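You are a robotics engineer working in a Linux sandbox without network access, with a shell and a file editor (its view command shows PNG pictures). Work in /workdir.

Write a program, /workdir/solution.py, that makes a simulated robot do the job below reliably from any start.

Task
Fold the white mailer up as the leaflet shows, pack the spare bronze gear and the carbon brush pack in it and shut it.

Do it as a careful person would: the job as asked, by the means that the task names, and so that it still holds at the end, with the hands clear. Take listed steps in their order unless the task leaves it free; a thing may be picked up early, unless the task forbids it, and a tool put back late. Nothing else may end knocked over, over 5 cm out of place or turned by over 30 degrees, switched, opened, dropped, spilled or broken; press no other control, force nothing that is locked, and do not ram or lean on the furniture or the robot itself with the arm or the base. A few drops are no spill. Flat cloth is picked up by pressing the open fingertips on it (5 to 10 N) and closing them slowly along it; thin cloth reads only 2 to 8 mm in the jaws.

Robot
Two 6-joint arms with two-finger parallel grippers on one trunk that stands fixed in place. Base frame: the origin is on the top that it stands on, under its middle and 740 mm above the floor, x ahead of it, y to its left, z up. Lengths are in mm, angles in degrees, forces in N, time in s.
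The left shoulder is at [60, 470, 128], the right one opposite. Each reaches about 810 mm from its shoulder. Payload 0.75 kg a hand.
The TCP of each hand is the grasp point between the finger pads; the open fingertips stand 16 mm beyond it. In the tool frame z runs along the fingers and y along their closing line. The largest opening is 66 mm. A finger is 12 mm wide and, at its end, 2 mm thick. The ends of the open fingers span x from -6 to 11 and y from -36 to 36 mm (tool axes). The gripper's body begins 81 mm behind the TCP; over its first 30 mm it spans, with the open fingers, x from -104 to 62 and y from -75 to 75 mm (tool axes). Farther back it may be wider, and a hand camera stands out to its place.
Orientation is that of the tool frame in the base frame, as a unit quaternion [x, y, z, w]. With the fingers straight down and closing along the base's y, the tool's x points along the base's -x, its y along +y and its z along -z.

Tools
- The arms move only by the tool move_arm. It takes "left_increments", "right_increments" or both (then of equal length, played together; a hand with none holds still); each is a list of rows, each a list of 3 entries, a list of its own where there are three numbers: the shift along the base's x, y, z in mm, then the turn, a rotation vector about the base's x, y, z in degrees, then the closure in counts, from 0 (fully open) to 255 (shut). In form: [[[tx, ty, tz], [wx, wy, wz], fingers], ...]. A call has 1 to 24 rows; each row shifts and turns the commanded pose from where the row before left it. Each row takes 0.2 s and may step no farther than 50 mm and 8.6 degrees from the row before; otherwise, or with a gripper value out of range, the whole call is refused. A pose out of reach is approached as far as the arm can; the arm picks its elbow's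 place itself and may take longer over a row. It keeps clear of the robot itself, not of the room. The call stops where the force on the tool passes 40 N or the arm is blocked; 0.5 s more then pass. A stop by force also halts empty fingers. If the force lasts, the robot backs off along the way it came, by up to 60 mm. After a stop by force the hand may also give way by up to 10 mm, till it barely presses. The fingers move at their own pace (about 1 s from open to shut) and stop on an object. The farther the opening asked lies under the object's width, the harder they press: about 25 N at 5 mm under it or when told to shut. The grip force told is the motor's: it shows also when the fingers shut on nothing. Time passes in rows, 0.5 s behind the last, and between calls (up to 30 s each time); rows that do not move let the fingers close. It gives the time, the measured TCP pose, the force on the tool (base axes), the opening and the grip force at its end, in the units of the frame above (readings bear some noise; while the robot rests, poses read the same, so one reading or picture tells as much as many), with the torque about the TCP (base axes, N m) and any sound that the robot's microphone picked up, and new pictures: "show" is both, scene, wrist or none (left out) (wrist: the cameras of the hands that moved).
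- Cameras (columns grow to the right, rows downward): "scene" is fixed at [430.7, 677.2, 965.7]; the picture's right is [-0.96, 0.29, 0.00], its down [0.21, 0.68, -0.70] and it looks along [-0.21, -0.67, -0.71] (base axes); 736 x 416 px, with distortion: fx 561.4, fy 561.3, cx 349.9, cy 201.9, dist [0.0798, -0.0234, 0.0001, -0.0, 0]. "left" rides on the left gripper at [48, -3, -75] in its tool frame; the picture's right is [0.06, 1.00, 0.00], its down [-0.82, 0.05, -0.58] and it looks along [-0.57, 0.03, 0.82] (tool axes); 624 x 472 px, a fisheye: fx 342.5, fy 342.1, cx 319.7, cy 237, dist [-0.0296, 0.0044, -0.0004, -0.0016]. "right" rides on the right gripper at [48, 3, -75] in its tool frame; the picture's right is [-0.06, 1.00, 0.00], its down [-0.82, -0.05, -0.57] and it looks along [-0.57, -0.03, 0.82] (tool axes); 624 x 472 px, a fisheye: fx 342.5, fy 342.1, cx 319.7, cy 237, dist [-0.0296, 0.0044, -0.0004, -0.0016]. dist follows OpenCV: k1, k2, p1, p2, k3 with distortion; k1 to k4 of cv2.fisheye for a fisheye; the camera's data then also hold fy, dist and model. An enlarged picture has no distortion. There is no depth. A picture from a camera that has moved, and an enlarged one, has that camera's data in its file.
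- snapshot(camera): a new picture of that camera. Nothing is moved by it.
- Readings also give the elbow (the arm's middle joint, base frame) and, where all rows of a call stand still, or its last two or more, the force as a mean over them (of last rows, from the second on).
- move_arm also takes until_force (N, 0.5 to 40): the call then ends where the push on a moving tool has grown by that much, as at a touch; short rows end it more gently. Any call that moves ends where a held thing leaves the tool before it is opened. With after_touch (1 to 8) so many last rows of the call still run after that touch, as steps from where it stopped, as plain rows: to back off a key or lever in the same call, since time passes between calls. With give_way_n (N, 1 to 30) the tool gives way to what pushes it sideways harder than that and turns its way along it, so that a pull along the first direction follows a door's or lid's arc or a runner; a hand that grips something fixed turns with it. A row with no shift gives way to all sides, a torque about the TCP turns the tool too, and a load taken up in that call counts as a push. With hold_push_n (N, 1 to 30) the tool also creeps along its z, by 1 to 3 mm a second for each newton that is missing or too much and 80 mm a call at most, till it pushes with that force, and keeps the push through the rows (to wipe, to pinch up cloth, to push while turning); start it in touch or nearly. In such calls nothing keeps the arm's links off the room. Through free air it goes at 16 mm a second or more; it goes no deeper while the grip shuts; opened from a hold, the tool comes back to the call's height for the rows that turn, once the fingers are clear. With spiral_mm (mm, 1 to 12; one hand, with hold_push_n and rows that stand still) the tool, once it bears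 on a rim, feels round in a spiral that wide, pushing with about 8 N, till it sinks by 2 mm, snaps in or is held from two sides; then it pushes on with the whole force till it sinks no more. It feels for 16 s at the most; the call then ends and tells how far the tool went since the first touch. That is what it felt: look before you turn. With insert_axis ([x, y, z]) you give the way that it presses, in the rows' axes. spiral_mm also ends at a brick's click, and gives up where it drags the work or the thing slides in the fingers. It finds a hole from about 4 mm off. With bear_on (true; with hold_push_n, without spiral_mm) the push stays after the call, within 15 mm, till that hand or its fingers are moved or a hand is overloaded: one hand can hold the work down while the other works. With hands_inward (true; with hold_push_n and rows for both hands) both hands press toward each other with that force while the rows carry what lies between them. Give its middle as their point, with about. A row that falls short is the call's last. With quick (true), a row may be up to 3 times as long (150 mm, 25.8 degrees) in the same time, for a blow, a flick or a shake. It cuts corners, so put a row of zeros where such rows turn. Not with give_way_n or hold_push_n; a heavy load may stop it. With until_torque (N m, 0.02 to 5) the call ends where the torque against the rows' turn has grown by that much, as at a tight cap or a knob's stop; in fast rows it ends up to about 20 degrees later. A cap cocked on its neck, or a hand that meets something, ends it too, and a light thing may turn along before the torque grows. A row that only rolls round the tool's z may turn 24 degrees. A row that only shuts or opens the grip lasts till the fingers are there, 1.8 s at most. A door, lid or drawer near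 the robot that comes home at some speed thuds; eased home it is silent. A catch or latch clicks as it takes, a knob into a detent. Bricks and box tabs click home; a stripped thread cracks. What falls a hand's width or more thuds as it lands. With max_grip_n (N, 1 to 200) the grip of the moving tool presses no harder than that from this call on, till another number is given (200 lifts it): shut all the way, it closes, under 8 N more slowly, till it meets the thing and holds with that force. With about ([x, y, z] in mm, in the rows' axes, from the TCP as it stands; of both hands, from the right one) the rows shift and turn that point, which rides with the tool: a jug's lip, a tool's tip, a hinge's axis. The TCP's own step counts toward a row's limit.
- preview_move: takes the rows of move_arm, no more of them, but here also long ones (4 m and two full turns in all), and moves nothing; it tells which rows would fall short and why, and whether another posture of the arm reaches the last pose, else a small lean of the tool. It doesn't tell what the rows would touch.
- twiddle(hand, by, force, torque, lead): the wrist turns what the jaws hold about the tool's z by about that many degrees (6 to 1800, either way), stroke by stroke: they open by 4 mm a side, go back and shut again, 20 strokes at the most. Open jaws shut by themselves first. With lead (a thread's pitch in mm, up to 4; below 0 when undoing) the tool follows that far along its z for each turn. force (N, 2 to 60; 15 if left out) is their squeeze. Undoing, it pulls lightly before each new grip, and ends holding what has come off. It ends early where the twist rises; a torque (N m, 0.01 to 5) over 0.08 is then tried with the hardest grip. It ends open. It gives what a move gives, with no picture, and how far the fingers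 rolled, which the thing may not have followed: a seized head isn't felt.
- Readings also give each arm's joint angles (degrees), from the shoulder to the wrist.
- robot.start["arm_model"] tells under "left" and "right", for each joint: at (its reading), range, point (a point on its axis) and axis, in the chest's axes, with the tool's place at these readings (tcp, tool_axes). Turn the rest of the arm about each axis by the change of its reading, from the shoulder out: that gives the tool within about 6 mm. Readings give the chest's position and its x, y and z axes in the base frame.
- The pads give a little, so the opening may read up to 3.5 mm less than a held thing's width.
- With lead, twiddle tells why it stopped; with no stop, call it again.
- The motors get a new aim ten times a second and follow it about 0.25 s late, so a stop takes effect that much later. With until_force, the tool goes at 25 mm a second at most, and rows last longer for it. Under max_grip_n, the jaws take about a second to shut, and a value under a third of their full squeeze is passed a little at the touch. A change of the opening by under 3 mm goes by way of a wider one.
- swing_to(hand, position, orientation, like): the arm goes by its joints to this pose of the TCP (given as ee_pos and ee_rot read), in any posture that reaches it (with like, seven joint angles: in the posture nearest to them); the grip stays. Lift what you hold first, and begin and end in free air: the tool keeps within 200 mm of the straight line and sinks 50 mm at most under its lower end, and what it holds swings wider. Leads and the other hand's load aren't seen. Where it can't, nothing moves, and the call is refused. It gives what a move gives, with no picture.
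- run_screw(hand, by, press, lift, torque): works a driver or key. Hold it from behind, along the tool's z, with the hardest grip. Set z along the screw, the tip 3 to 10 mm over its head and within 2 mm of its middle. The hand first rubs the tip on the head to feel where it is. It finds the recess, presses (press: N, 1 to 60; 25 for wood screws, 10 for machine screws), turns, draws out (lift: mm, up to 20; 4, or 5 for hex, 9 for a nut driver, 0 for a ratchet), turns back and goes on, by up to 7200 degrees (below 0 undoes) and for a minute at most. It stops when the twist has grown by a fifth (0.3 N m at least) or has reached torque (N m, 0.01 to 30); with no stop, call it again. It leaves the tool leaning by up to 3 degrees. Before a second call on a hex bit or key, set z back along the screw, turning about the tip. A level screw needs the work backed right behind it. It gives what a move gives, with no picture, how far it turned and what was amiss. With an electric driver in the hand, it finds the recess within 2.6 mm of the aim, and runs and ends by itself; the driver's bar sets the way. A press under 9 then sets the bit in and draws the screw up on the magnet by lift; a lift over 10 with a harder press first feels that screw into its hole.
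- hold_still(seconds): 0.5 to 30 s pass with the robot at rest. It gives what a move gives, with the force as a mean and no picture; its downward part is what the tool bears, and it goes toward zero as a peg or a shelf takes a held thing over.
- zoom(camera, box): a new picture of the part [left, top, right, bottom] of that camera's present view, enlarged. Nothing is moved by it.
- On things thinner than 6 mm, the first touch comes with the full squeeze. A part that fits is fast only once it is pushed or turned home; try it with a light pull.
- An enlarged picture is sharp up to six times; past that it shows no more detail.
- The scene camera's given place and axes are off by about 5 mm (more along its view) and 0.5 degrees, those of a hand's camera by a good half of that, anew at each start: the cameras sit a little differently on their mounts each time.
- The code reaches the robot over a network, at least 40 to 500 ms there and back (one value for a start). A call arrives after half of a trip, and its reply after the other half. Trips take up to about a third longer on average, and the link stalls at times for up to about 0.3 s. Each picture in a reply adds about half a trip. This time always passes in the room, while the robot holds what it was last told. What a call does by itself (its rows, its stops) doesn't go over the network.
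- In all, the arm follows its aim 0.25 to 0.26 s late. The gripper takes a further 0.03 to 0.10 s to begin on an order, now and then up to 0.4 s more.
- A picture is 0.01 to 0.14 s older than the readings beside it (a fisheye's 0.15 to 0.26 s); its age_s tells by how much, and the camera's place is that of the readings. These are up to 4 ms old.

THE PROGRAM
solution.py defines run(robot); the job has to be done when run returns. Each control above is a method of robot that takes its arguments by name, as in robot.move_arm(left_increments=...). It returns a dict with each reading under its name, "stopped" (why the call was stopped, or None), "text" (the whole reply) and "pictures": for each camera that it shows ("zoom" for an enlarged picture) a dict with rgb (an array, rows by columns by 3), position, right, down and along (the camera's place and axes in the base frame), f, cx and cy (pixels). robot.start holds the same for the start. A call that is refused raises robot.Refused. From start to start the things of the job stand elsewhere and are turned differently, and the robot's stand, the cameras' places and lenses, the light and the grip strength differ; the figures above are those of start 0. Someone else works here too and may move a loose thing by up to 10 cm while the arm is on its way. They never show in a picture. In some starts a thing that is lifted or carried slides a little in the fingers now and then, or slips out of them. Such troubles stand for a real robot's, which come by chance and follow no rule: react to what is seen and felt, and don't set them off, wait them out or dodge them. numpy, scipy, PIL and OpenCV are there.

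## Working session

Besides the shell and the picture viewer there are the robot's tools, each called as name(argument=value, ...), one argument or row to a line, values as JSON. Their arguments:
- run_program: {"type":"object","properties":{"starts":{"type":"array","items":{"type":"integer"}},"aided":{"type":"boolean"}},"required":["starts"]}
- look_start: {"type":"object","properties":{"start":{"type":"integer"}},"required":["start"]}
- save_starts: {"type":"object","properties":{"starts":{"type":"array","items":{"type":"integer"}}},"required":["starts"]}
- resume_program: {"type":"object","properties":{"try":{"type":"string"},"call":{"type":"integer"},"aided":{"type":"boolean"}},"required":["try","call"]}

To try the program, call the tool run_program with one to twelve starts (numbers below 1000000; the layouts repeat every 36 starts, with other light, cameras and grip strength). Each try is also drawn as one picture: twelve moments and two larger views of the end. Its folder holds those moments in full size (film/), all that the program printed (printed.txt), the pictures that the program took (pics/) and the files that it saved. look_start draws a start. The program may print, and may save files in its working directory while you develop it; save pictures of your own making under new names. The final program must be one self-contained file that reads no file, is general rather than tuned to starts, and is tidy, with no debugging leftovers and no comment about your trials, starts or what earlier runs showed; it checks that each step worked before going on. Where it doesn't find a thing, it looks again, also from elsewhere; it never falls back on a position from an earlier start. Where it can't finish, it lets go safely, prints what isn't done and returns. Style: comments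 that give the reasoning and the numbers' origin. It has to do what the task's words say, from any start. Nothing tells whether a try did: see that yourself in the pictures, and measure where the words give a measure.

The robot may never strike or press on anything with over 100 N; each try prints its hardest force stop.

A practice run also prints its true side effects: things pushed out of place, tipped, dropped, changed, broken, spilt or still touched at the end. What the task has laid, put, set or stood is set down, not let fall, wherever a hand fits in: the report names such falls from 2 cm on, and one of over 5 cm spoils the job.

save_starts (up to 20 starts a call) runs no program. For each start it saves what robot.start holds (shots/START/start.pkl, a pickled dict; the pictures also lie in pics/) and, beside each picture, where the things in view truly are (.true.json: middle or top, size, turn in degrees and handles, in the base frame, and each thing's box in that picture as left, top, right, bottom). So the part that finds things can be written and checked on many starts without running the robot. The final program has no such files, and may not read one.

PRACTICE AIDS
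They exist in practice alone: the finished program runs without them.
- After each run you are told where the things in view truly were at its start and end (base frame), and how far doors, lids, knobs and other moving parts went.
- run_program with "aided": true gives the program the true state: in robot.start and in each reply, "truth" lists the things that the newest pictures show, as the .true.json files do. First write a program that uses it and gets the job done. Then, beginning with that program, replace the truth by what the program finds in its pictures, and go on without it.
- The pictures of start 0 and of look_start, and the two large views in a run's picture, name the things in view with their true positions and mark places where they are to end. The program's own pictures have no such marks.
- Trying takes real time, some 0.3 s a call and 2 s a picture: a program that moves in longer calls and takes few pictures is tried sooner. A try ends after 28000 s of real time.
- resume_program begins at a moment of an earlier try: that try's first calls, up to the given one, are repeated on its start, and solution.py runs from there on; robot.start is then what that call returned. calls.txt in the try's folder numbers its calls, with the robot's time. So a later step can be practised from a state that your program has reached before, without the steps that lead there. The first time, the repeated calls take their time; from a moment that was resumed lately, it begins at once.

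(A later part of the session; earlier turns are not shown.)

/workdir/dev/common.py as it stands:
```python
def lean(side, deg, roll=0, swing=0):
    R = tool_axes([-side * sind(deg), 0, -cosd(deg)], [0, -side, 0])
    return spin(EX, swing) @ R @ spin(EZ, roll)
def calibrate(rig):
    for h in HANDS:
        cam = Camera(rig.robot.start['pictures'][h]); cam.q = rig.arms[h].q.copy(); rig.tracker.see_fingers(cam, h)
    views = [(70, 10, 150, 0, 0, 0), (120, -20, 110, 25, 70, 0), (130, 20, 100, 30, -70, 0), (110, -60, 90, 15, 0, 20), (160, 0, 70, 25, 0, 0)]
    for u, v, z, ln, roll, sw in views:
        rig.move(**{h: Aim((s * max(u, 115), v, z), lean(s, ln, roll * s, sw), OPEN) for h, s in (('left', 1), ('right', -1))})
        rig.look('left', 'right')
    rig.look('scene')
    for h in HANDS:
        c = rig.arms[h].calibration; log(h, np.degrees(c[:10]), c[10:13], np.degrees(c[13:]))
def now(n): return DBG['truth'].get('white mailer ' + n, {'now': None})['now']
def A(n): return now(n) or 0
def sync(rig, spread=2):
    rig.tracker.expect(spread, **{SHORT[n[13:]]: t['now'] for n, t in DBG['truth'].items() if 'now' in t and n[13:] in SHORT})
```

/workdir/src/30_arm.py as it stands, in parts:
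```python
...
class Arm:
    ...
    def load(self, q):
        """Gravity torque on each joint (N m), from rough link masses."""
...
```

View /tmp/a.png

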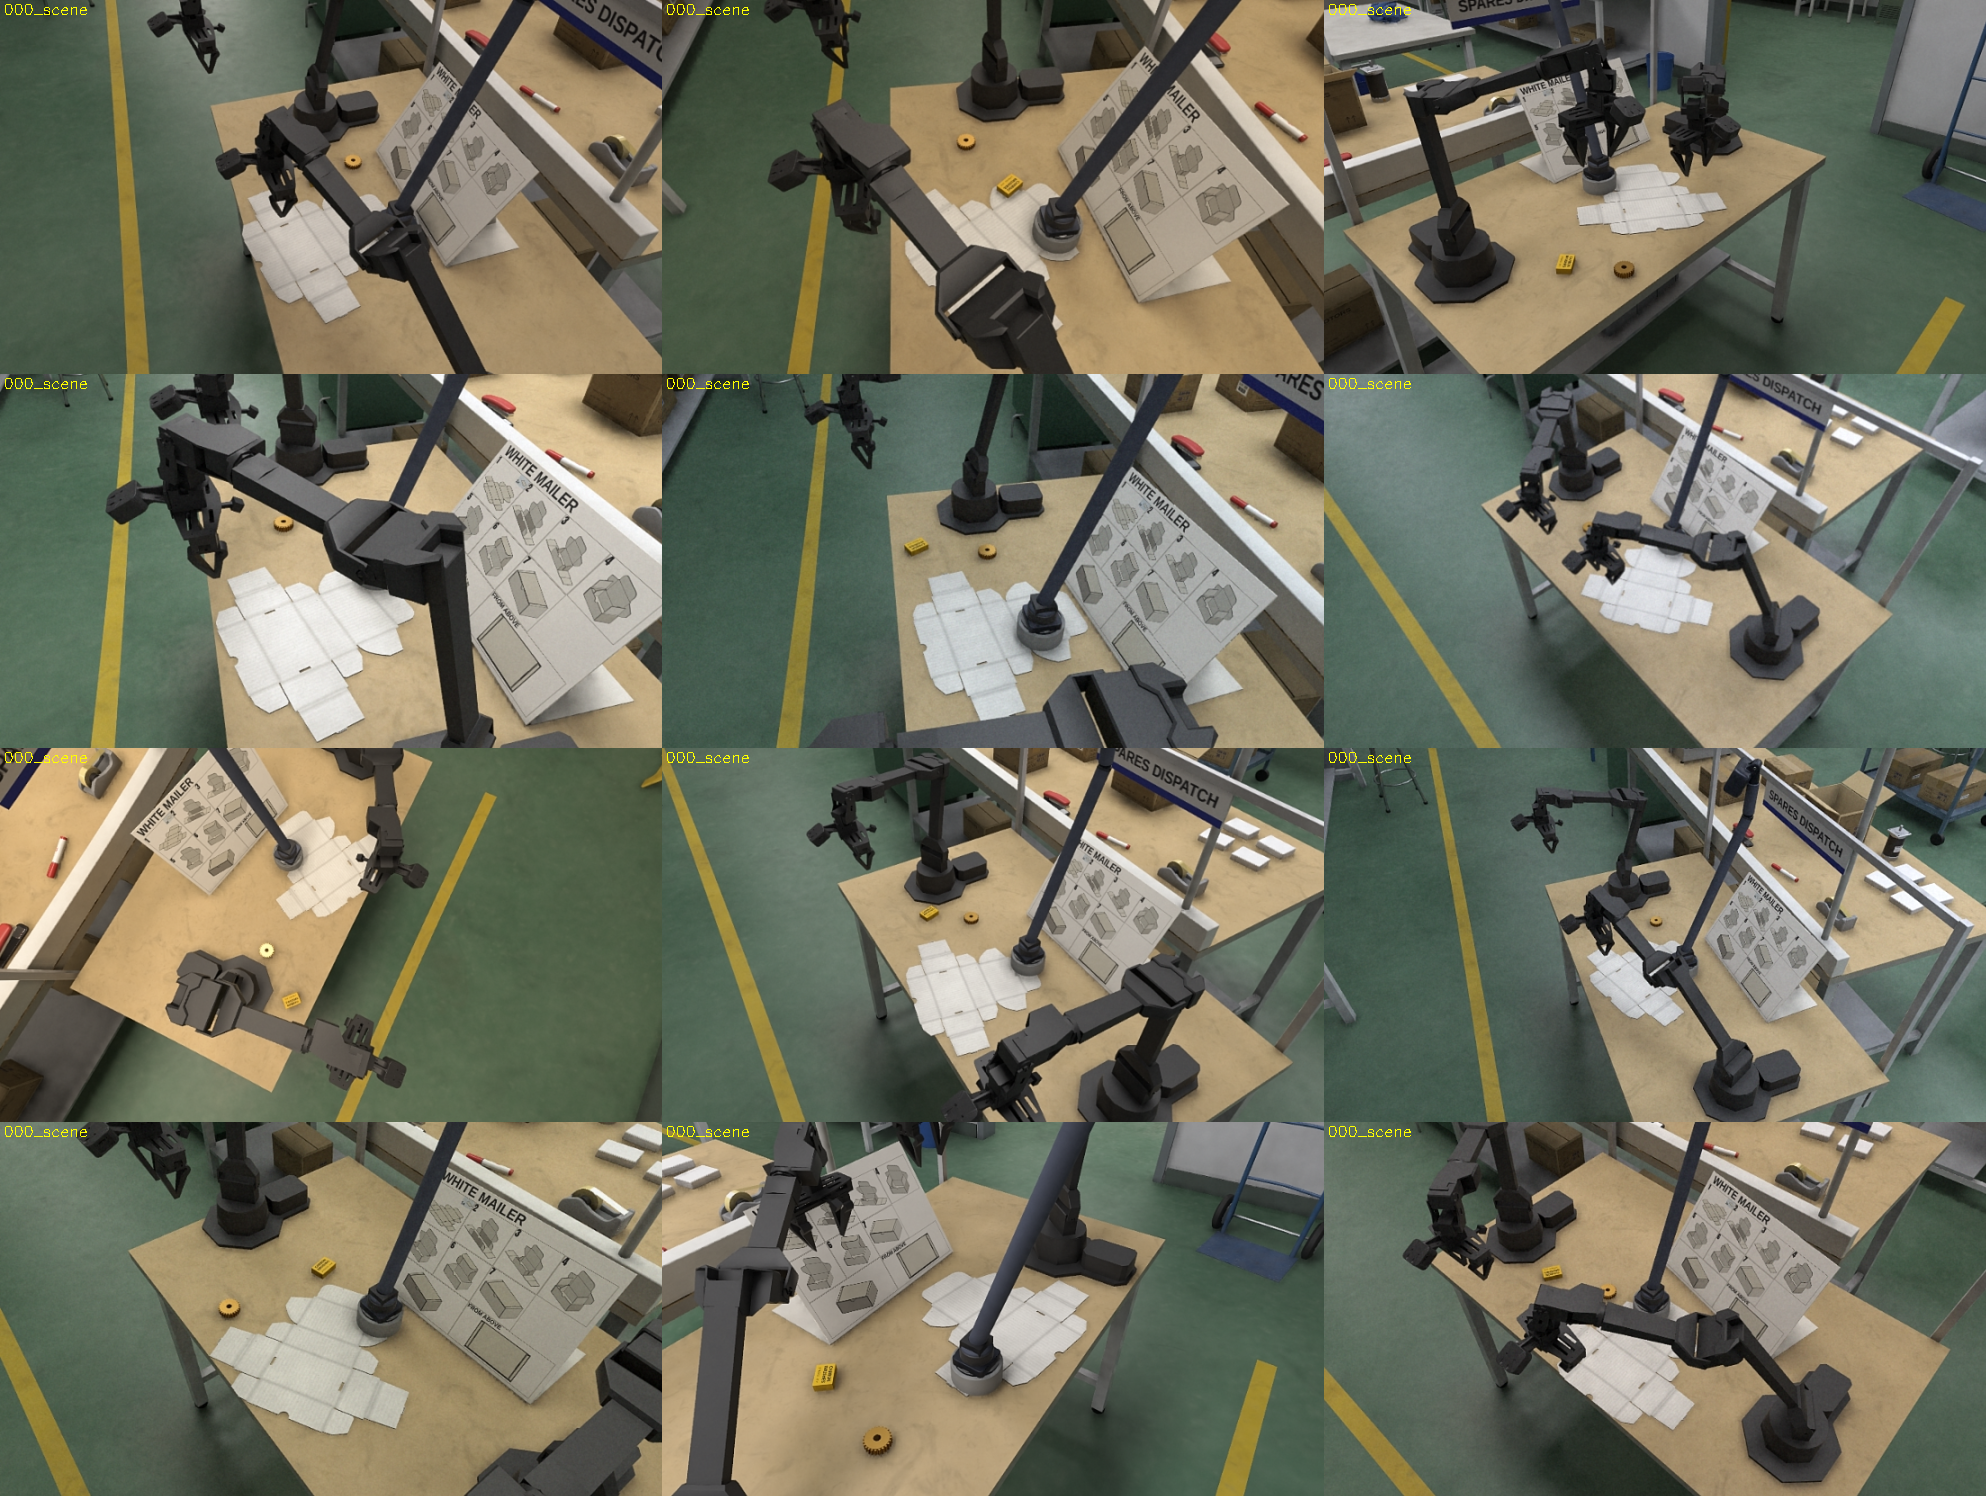

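```bash
cd /workdir; python3 - <<'E'
import pickle,numpy as np
for s in range(0,36,1):
    d=pickle.load(open(f'shots/{s}/start.pkl','rb'))
    print(s,*[np.round(d[k]).astype(int) for k in ('left_ee_pos','right_ee_pos')],np.round(d['left_joint angles']).astype(int)[[0,5,6]],np.round(d['right_joint angles']).astype(int)[[0,5,6]],np.round(d['pictures']['scene']['position']).astype(int), np.round(d['arm_model']['left']['point'][0]).astype(int))
E
```

```text
0 [288  -6 204] [ 355 -468  269] [ 64 110  64] [ 0 97  1] [431 677 966] [ 60 470 -48]
1 [350  40 204] [ 415 -382  229] [ 56 106  56] [14 91 14] [230 464 764] [ 60 470 -48]
2 [364 267 236] [353 -23 203] [34 93 33] [ 57 113  56] [  841 -1078   950] [ 60 470 -48]
3 [352  22 203] [ 316 -275  326] [ 57 115  57] [ 37 109  37] [ 984 -855  787] [ 60 470 -48]
4 [330 123 205] [ 333 -117  205] [52 92 52] [52 93 52] [ 481 1034  850] [ 60 470 -48]
5 [329 127 232] [ 267 -109  265] [52 97 52] [ 60 102  60] [309 710 722] [ 60 470 -48]
6 [344 236 262] [345 -72 204] [39 98 39] [54 99 54] [ 866 -708  771] [ 60 470 -48]
7 [397 470 272] [ 310 -392  277] [ 0 99  0] [17 99 17] [ 622 -442  855] [ 60 470 -48]
8 [396 471 229] [ 330 -415  235] [ 0 90  0] [12 91 11] [272 696 837] [ 60 470 -48]
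9 [335 110 205] [ 372 -187  206] [53 94 52] [42 91 42] [ 455 -429 1298] [ 60 470 -48]
10 [288  11 204] [ 287 -206  283] [ 64 104  63] [ 49 101  49] [639 413 720] [ 60 470 -48]
11 [341  88 205] [ 372 -188  205] [54 96 53] [42 90 42] [ 817  814 1318] [ 60 470 -48]
12 [288   6 204] [ 296 -343  265] [ 64 105  64] [28 97 28] [ 423  591 1109] [ 60 470 -48]
13 [397 469 275] [ 381 -450  281] [ 0 99  0] [  4 100   4] [501 569 893] [ 60 470 -48]
14 [288  -4 204] [ 400 -436  248] [ 64 109  64] [ 6 94  6] [ 268 -331 1066] [ 60 470 -48]
15 [340  91 204] [ 347 -230  254] [54 96 53] [40 96 40] [ 637 1098 1281] [ 60 470 -48]
16 [391 302 243] [ 338 -100  236] [27 94 26] [ 53 101  53] [ 503 -459  784] [ 60 470 -48]
17 [396 471 267] [ 333 -358  272] [ 0 98  0] [22 98 22] [ 654  799 1095] [ 60 470 -48]
18 [288 -10 204] [ 306 -412  272] [ 65 112  64] [13 99 13] [1093 1502 1244] [ 60 470 -48]
19 [352  25 207] [ 280 -311  332] [ 57 111  56] [ 36 110  36] [ 856 1022 1193] [ 60 470 -48]
20 [336 107 236] [ 328 -130  205] [ 53 100  52] [52 91 51] [ 541 -839  917] [ 60 470 -48]
21 [288 -16 203] [ 331 -497  286] [ 65 116  64] [ -6 101  -6] [ 568 1084 1297] [ 60 470 -48]
22 [343  80 204] [ 293 -197  296] [54 98 54] [ 50 104  49] [ 453 -783 1018] [ 60 470 -48]
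23 [352  34 204] [ 354 -345  296] [ 56 108  56] [ 23 103  23] [ 594 -512  804] [ 60 470 -48]
24 [396 469 203] [ 338 -345  305] [ 0 85  0] [ 24 104  24] [554 591 818] [ 60 470 -48]
25 [395 471 204] [ 299 -292  331] [ 0 85  0] [ 37 110  36] [557 489 877] [ 60 470 -48]
26 [299 188 302] [ 329 -126  205] [ 50 106  49] [52 92 52] [ 784 1171 1091] [ 60 470 -48]
27 [288   3 204] [ 389 -343  260] [ 64 106  64] [21 97 21] [ 435 -715  679] [ 60 470 -48]
28 [351  19 206] [ 272 -227  307] [ 57 116  57] [ 49 105  49] [-340  494  693] [ 60 470 -48]
29 [347  63 204] [ 292 -197  281] [ 55 100  54] [ 50 101  49] [ 565 -666  616] [ 60 470 -48]
30 [352  29 204] [ 397 -345  232] [ 56 110  56] [20 92 20] [290 728 603] [ 60 470 -48]
31 [353  20 207] [ 340 -347  281] [ 57 115  57] [ 24 100  24] [ 366 -536  859] [ 60 470 -48]
32 [288  -7 204] [ 282 -309  329] [ 64 110  64] [ 36 109  36] [ 982 -915 1378] [ 60 470 -48]
33 [350  41 204] [ 331 -255  246] [ 56 105  56] [38 94 38] [ 656  535 1099] [ 60 470 -48]
34 [346  63 204] [ 338 -246  257] [ 55 100  54] [39 96 39] [854 598 955] [ 60 470 -48]
35 [396 471 237] [ 380 -413  243] [ 0 92  0] [10 93 10] [580 668 742] [ 60 470 -48]
```

```bash
cd /workdir; cat > /tmp/crop.py <<'E'
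import json,glob,cv2,numpy as np
tiles={'gear':[],'pack':[]}
for s in range(36):
    for cam in ('scene','right','left'):
        im=cv2.imread(f'shots/{s}/pics/000_{cam}.png')
        for t in json.load(open(f'shots/{s}/pics/000_{cam}.true.json'))['things']:
            for k in tiles:
                if t['name'].endswith(k) and t.get('box'):
                    l,tp,r,b=t['box']; c=((l+r)/2,(tp+b)/2); w=max(r-l,b-tp)*1.1+4
                    p=cv2.getRectSubPix(im,(int(2*w),int(2*w)),c); p=cv2.resize(p,(100,100),interpolation=cv2.INTER_CUBIC)
                    cv2.putText(p,f'{s}{cam[0]}',(1,11),0,.4,(255,0,0),1); tiles[k].append(p)
T=tiles['gear']+tiles['pack']; print(len(tiles['gear']),len(tiles['pack']))
while len(T)%16: T.append(T[0]*0)
cv2.imwrite('/tmp/a.png',np.vstack([np.hstack(T[i:i+16]) for i in range(0,len(T),16)]))
E
python3 /tmp/crop.py; cat dev/off.py dev/clear.py; sed -n 40,80p dev/fake.py
```

```text
69 69
# offline helpers: exec the library, load a checkpoint
import glob,os,pickle,sys
os.chdir('/tmp')
exec(''.join(open(f).read() for f in sorted(glob.glob('/workdir/src/*.py')))+open('/workdir/dev/debug.py').read()+open('/workdir/dev/common.py').read())
class FR:
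    def __init__(s,n=32): s.start=pickle.load(open(f'/workdir/shots/{n}/start.pkl','rb'))
import json
def loadcam(p,rig=None,h=None):
    c=json.load(open(p[:-4]+'.json')); c['rgb']=cv2.imread(p)[:,:,::-1].copy(); cam=Camera(c)
    if h:   # joint angles from the camera's pose
        arm=rig.arms[h]; st=rig.robot.start; c0=Camera(st['pictures'][h]); a0=Arm(st,h); p0,R0=a0.forward(a0.q)[:2]
        Rm=R0.T@c0.R; pm=R0.T@(c0.p-p0); R=cam.R@Rm.T; p=cam.p-R@pm; q=arm.q.copy()
        for i in range(60):
            p1,R1,J=arm.forward(q)[:3]; W=np.array([1,1,1,200,200,200.]); J=J*W[:,None]
            d=np.linalg.solve(J.T@J+4*np.eye(6),J.T@(W*np.r_[p-p1,log_rot(R@R1.T)])); q+=d*min(1,.3/(abs(d).max()+1e-12))
        cam.q=q
    return cam
# exec after off.py: check(rig,hand,[(aim,angles)...]) prints joint angles and the nearest panel per hand part
from scipy.spatial import cKDTree
def boxpts(lo,hi,d=7):
    g=[np.linspace(a,b,max(2,int((b-a)/d)+1)) for a,b in zip(lo,hi)]
    P=np.stack(np.meshgrid(*g),-1).reshape(-1,3); return P[((P==lo)|(P==hi)).any(1)]
def finger(w,s):
    P=[]
    for b in np.r_[0:20:2.5,20:80:5]:
        yi=w/2+.087*b; yo=w/2+np.interp(b,[0,50,80],[1.5,21,25]); x0,x1=np.interp(b,[0,65],[-3,-25]),np.interp(b,[0,65],[8,30])
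        P+=[(x,s*y,14.5-b) for x in np.linspace(x0,x1,4) for y in (yi,yo)]
    return np.array(P)
BODY=dict(rail=boxpts((-20,-76,-102),(20,76,-72)),cam=boxpts((35,-15,-95),(62,15,-70)),d405=boxpts((-110,-22,-130),(-55,22,-85)),wrist=boxpts((-35,-35,-215),(35,35,-102),12))
def cloud(arm,q,w):
    tip,R=arm.pose(q); p=tip-R@TIP
    parts={k:p+v@R.T for k,v in dict(BODY,fp=finger(w,1),fm=finger(w,-1)).items()}
    return parts
def paneldist(P,name,pose):
    R,t=pose; L=(P-t)@R; out=PANELS[name][3].astype(np.float32); dz=np.abs(L[:,2]-1.5)-1.5
    best=99
    for i in np.where(dz<8)[0]:
        d=-cv2.pointPolygonTest(out,(float(L[i,0]),float(L[i,1])),True)
        best=min(best,np.hypot(max(d,0),max(dz[i],0)) if (d>0 or dz[i]>0) else max(d,dz[i]))
    return best

def check(rig,hand,items,other=None,fing=True):
    arm=rig.arms[hand]; M,o=rig.tracker.frame(); q=arm.aim.copy(); last=rig.goal[hand]
    for aim,ang in items:
        a=aim.moved(M,o)
        for t in np.linspace(0,1,12)[1:]:
            b=last.toward(a,t); q2=arm.solve(b.tip,b.R,q)
            if q2 is None: print('UNREACHABLE',np.round(aim.tip),np.degrees(q)); return
            q=q2
        last=a; C=cloud(arm,q,66*(1-(aim.grip or 0)/255)); out=[]
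        poses={k:(M@R,M@t+o) for k,(R,t) in panel_poses(dict(rig.tracker.angles(),**ang)).items()}
        for k,P in C.items():
            if k[0]=='f': 
                if not fing: continue
                P=P[np.linalg.norm(P-a.tip,axis=1)>18]
            d,n=min((paneldist(P,n,poses[n]),abbr(n)) for n in PANELS)
            if P[:,2].min()<min(d,25): d,n=P[:,2].min(),'table'
            if d<(25 if n=='table' else 12): out.append(f'{k}-{n} {d:.0f}')
            m=(np.hypot(P[:,0],P[:,1])-np.where(P[:,2]<70,45,25)).min()
            if m<25: out.append(f'{k}-mast {m:.0f}')
        if other is not None:
            oa=rig.arms[OTHER[hand]]; g=other.moved(M,o); D=cloud(oa,oa.posture(g.tip,g.R,1),66*(1-(other.grip or 0)/255))
            d=cKDTree(np.vstack(list(D.values()))).query(np.vstack(list(C.values())))[0].min()
            if d<30: out.append(f'HANDS {d:.0f}')
        print({abbr(k):round(v) for k,v in ang.items()},np.round(aim.tip).astype(int),np.degrees(q).astype(int),', '.join(out))
        def note(k,d,lim):
            if d<lim: worst[k]=min(worst.get(k,99),d)
        for i in range(n):
            C={}
            for h,a in rig.arms.items():
                tr=getattr(a,'trace',[]); q,g=tr[i] if tr else (a.q,a.grip)
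                if tr:
                    note(h[0]+' jointstep',-np.degrees(abs(q-a.q).max()),-16); note(h[0]+' J5',abs(np.degrees(q[4])),10)
                    note(h[0]+' J3',np.degrees(q[2]),25)
                a.q=q; a.width=66*(1-g/255); C[h]=cloud(a,q,a.width)
                for k,P in C[h].items():
                    if not tr and i: continue
                    if k[0]!='f': note(f'{h[0]} {k}-table',P[:,2].min(),20)
                    note(f'{h[0]} {k}-mast',(np.hypot(P[:,0],P[:,1])-np.where(P[:,2]<70,45,25)).min(),15)
                    if k[0]!='f' or os.environ.get('FING'):
                        for nm in PANELS: note(f'{h[0]} {k}-{abbr(nm)}',paneldist(P,nm,poses[nm]),6 if k[0]!='f' else 1)
            note('hands',cKDTree(np.vstack(list(C['left'].values()))).query(np.vstack(list(C['right'].values())))[0].min(),20)
        for a in rig.arms.values(): a.trace=[]
        if worst: print(f"#{DBG['calls']} {DBG.get('stage','')}",', '.join(f'{k} {v:.0f}' for k,v in worst.items()))
    elif tool=='swing_to': rig.arms[kw['hand']].q=np.radians(np.array(kw['like'])[JOINTS]); T[0]+=4
    else: T[0]+=.5
    rig.reply={'stopped':None,'text':''}; return rig.reply
Arm.give=lambda s,q,f:np.zeros(6); Rig.call=call; Arm.trim=lambda s,g:None
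Rig.look=lambda rig,*s,**k:[rig.call('snapshot') is not None for _ in s]
lag=lambda rig,h:np.array([9.,9,0])*np.array([1 if h=="right" else -1,1,1])
def see(rig,*a,**k):
    for _ in a or [0]: rig.call('snapshot')
def checkpoint(rig,name): print('==',name,round(T[0]),'s')
A=lambda n:80
Flap.gap=lambda s,r,h:20
run(Fake()); print('time',round(T[0])); 
l=open('log.txt').read()
if 'Traceback' in l or 'Trouble' in l or 'Error' in l: print(l[l.index('Traceback'):][-400:])
```

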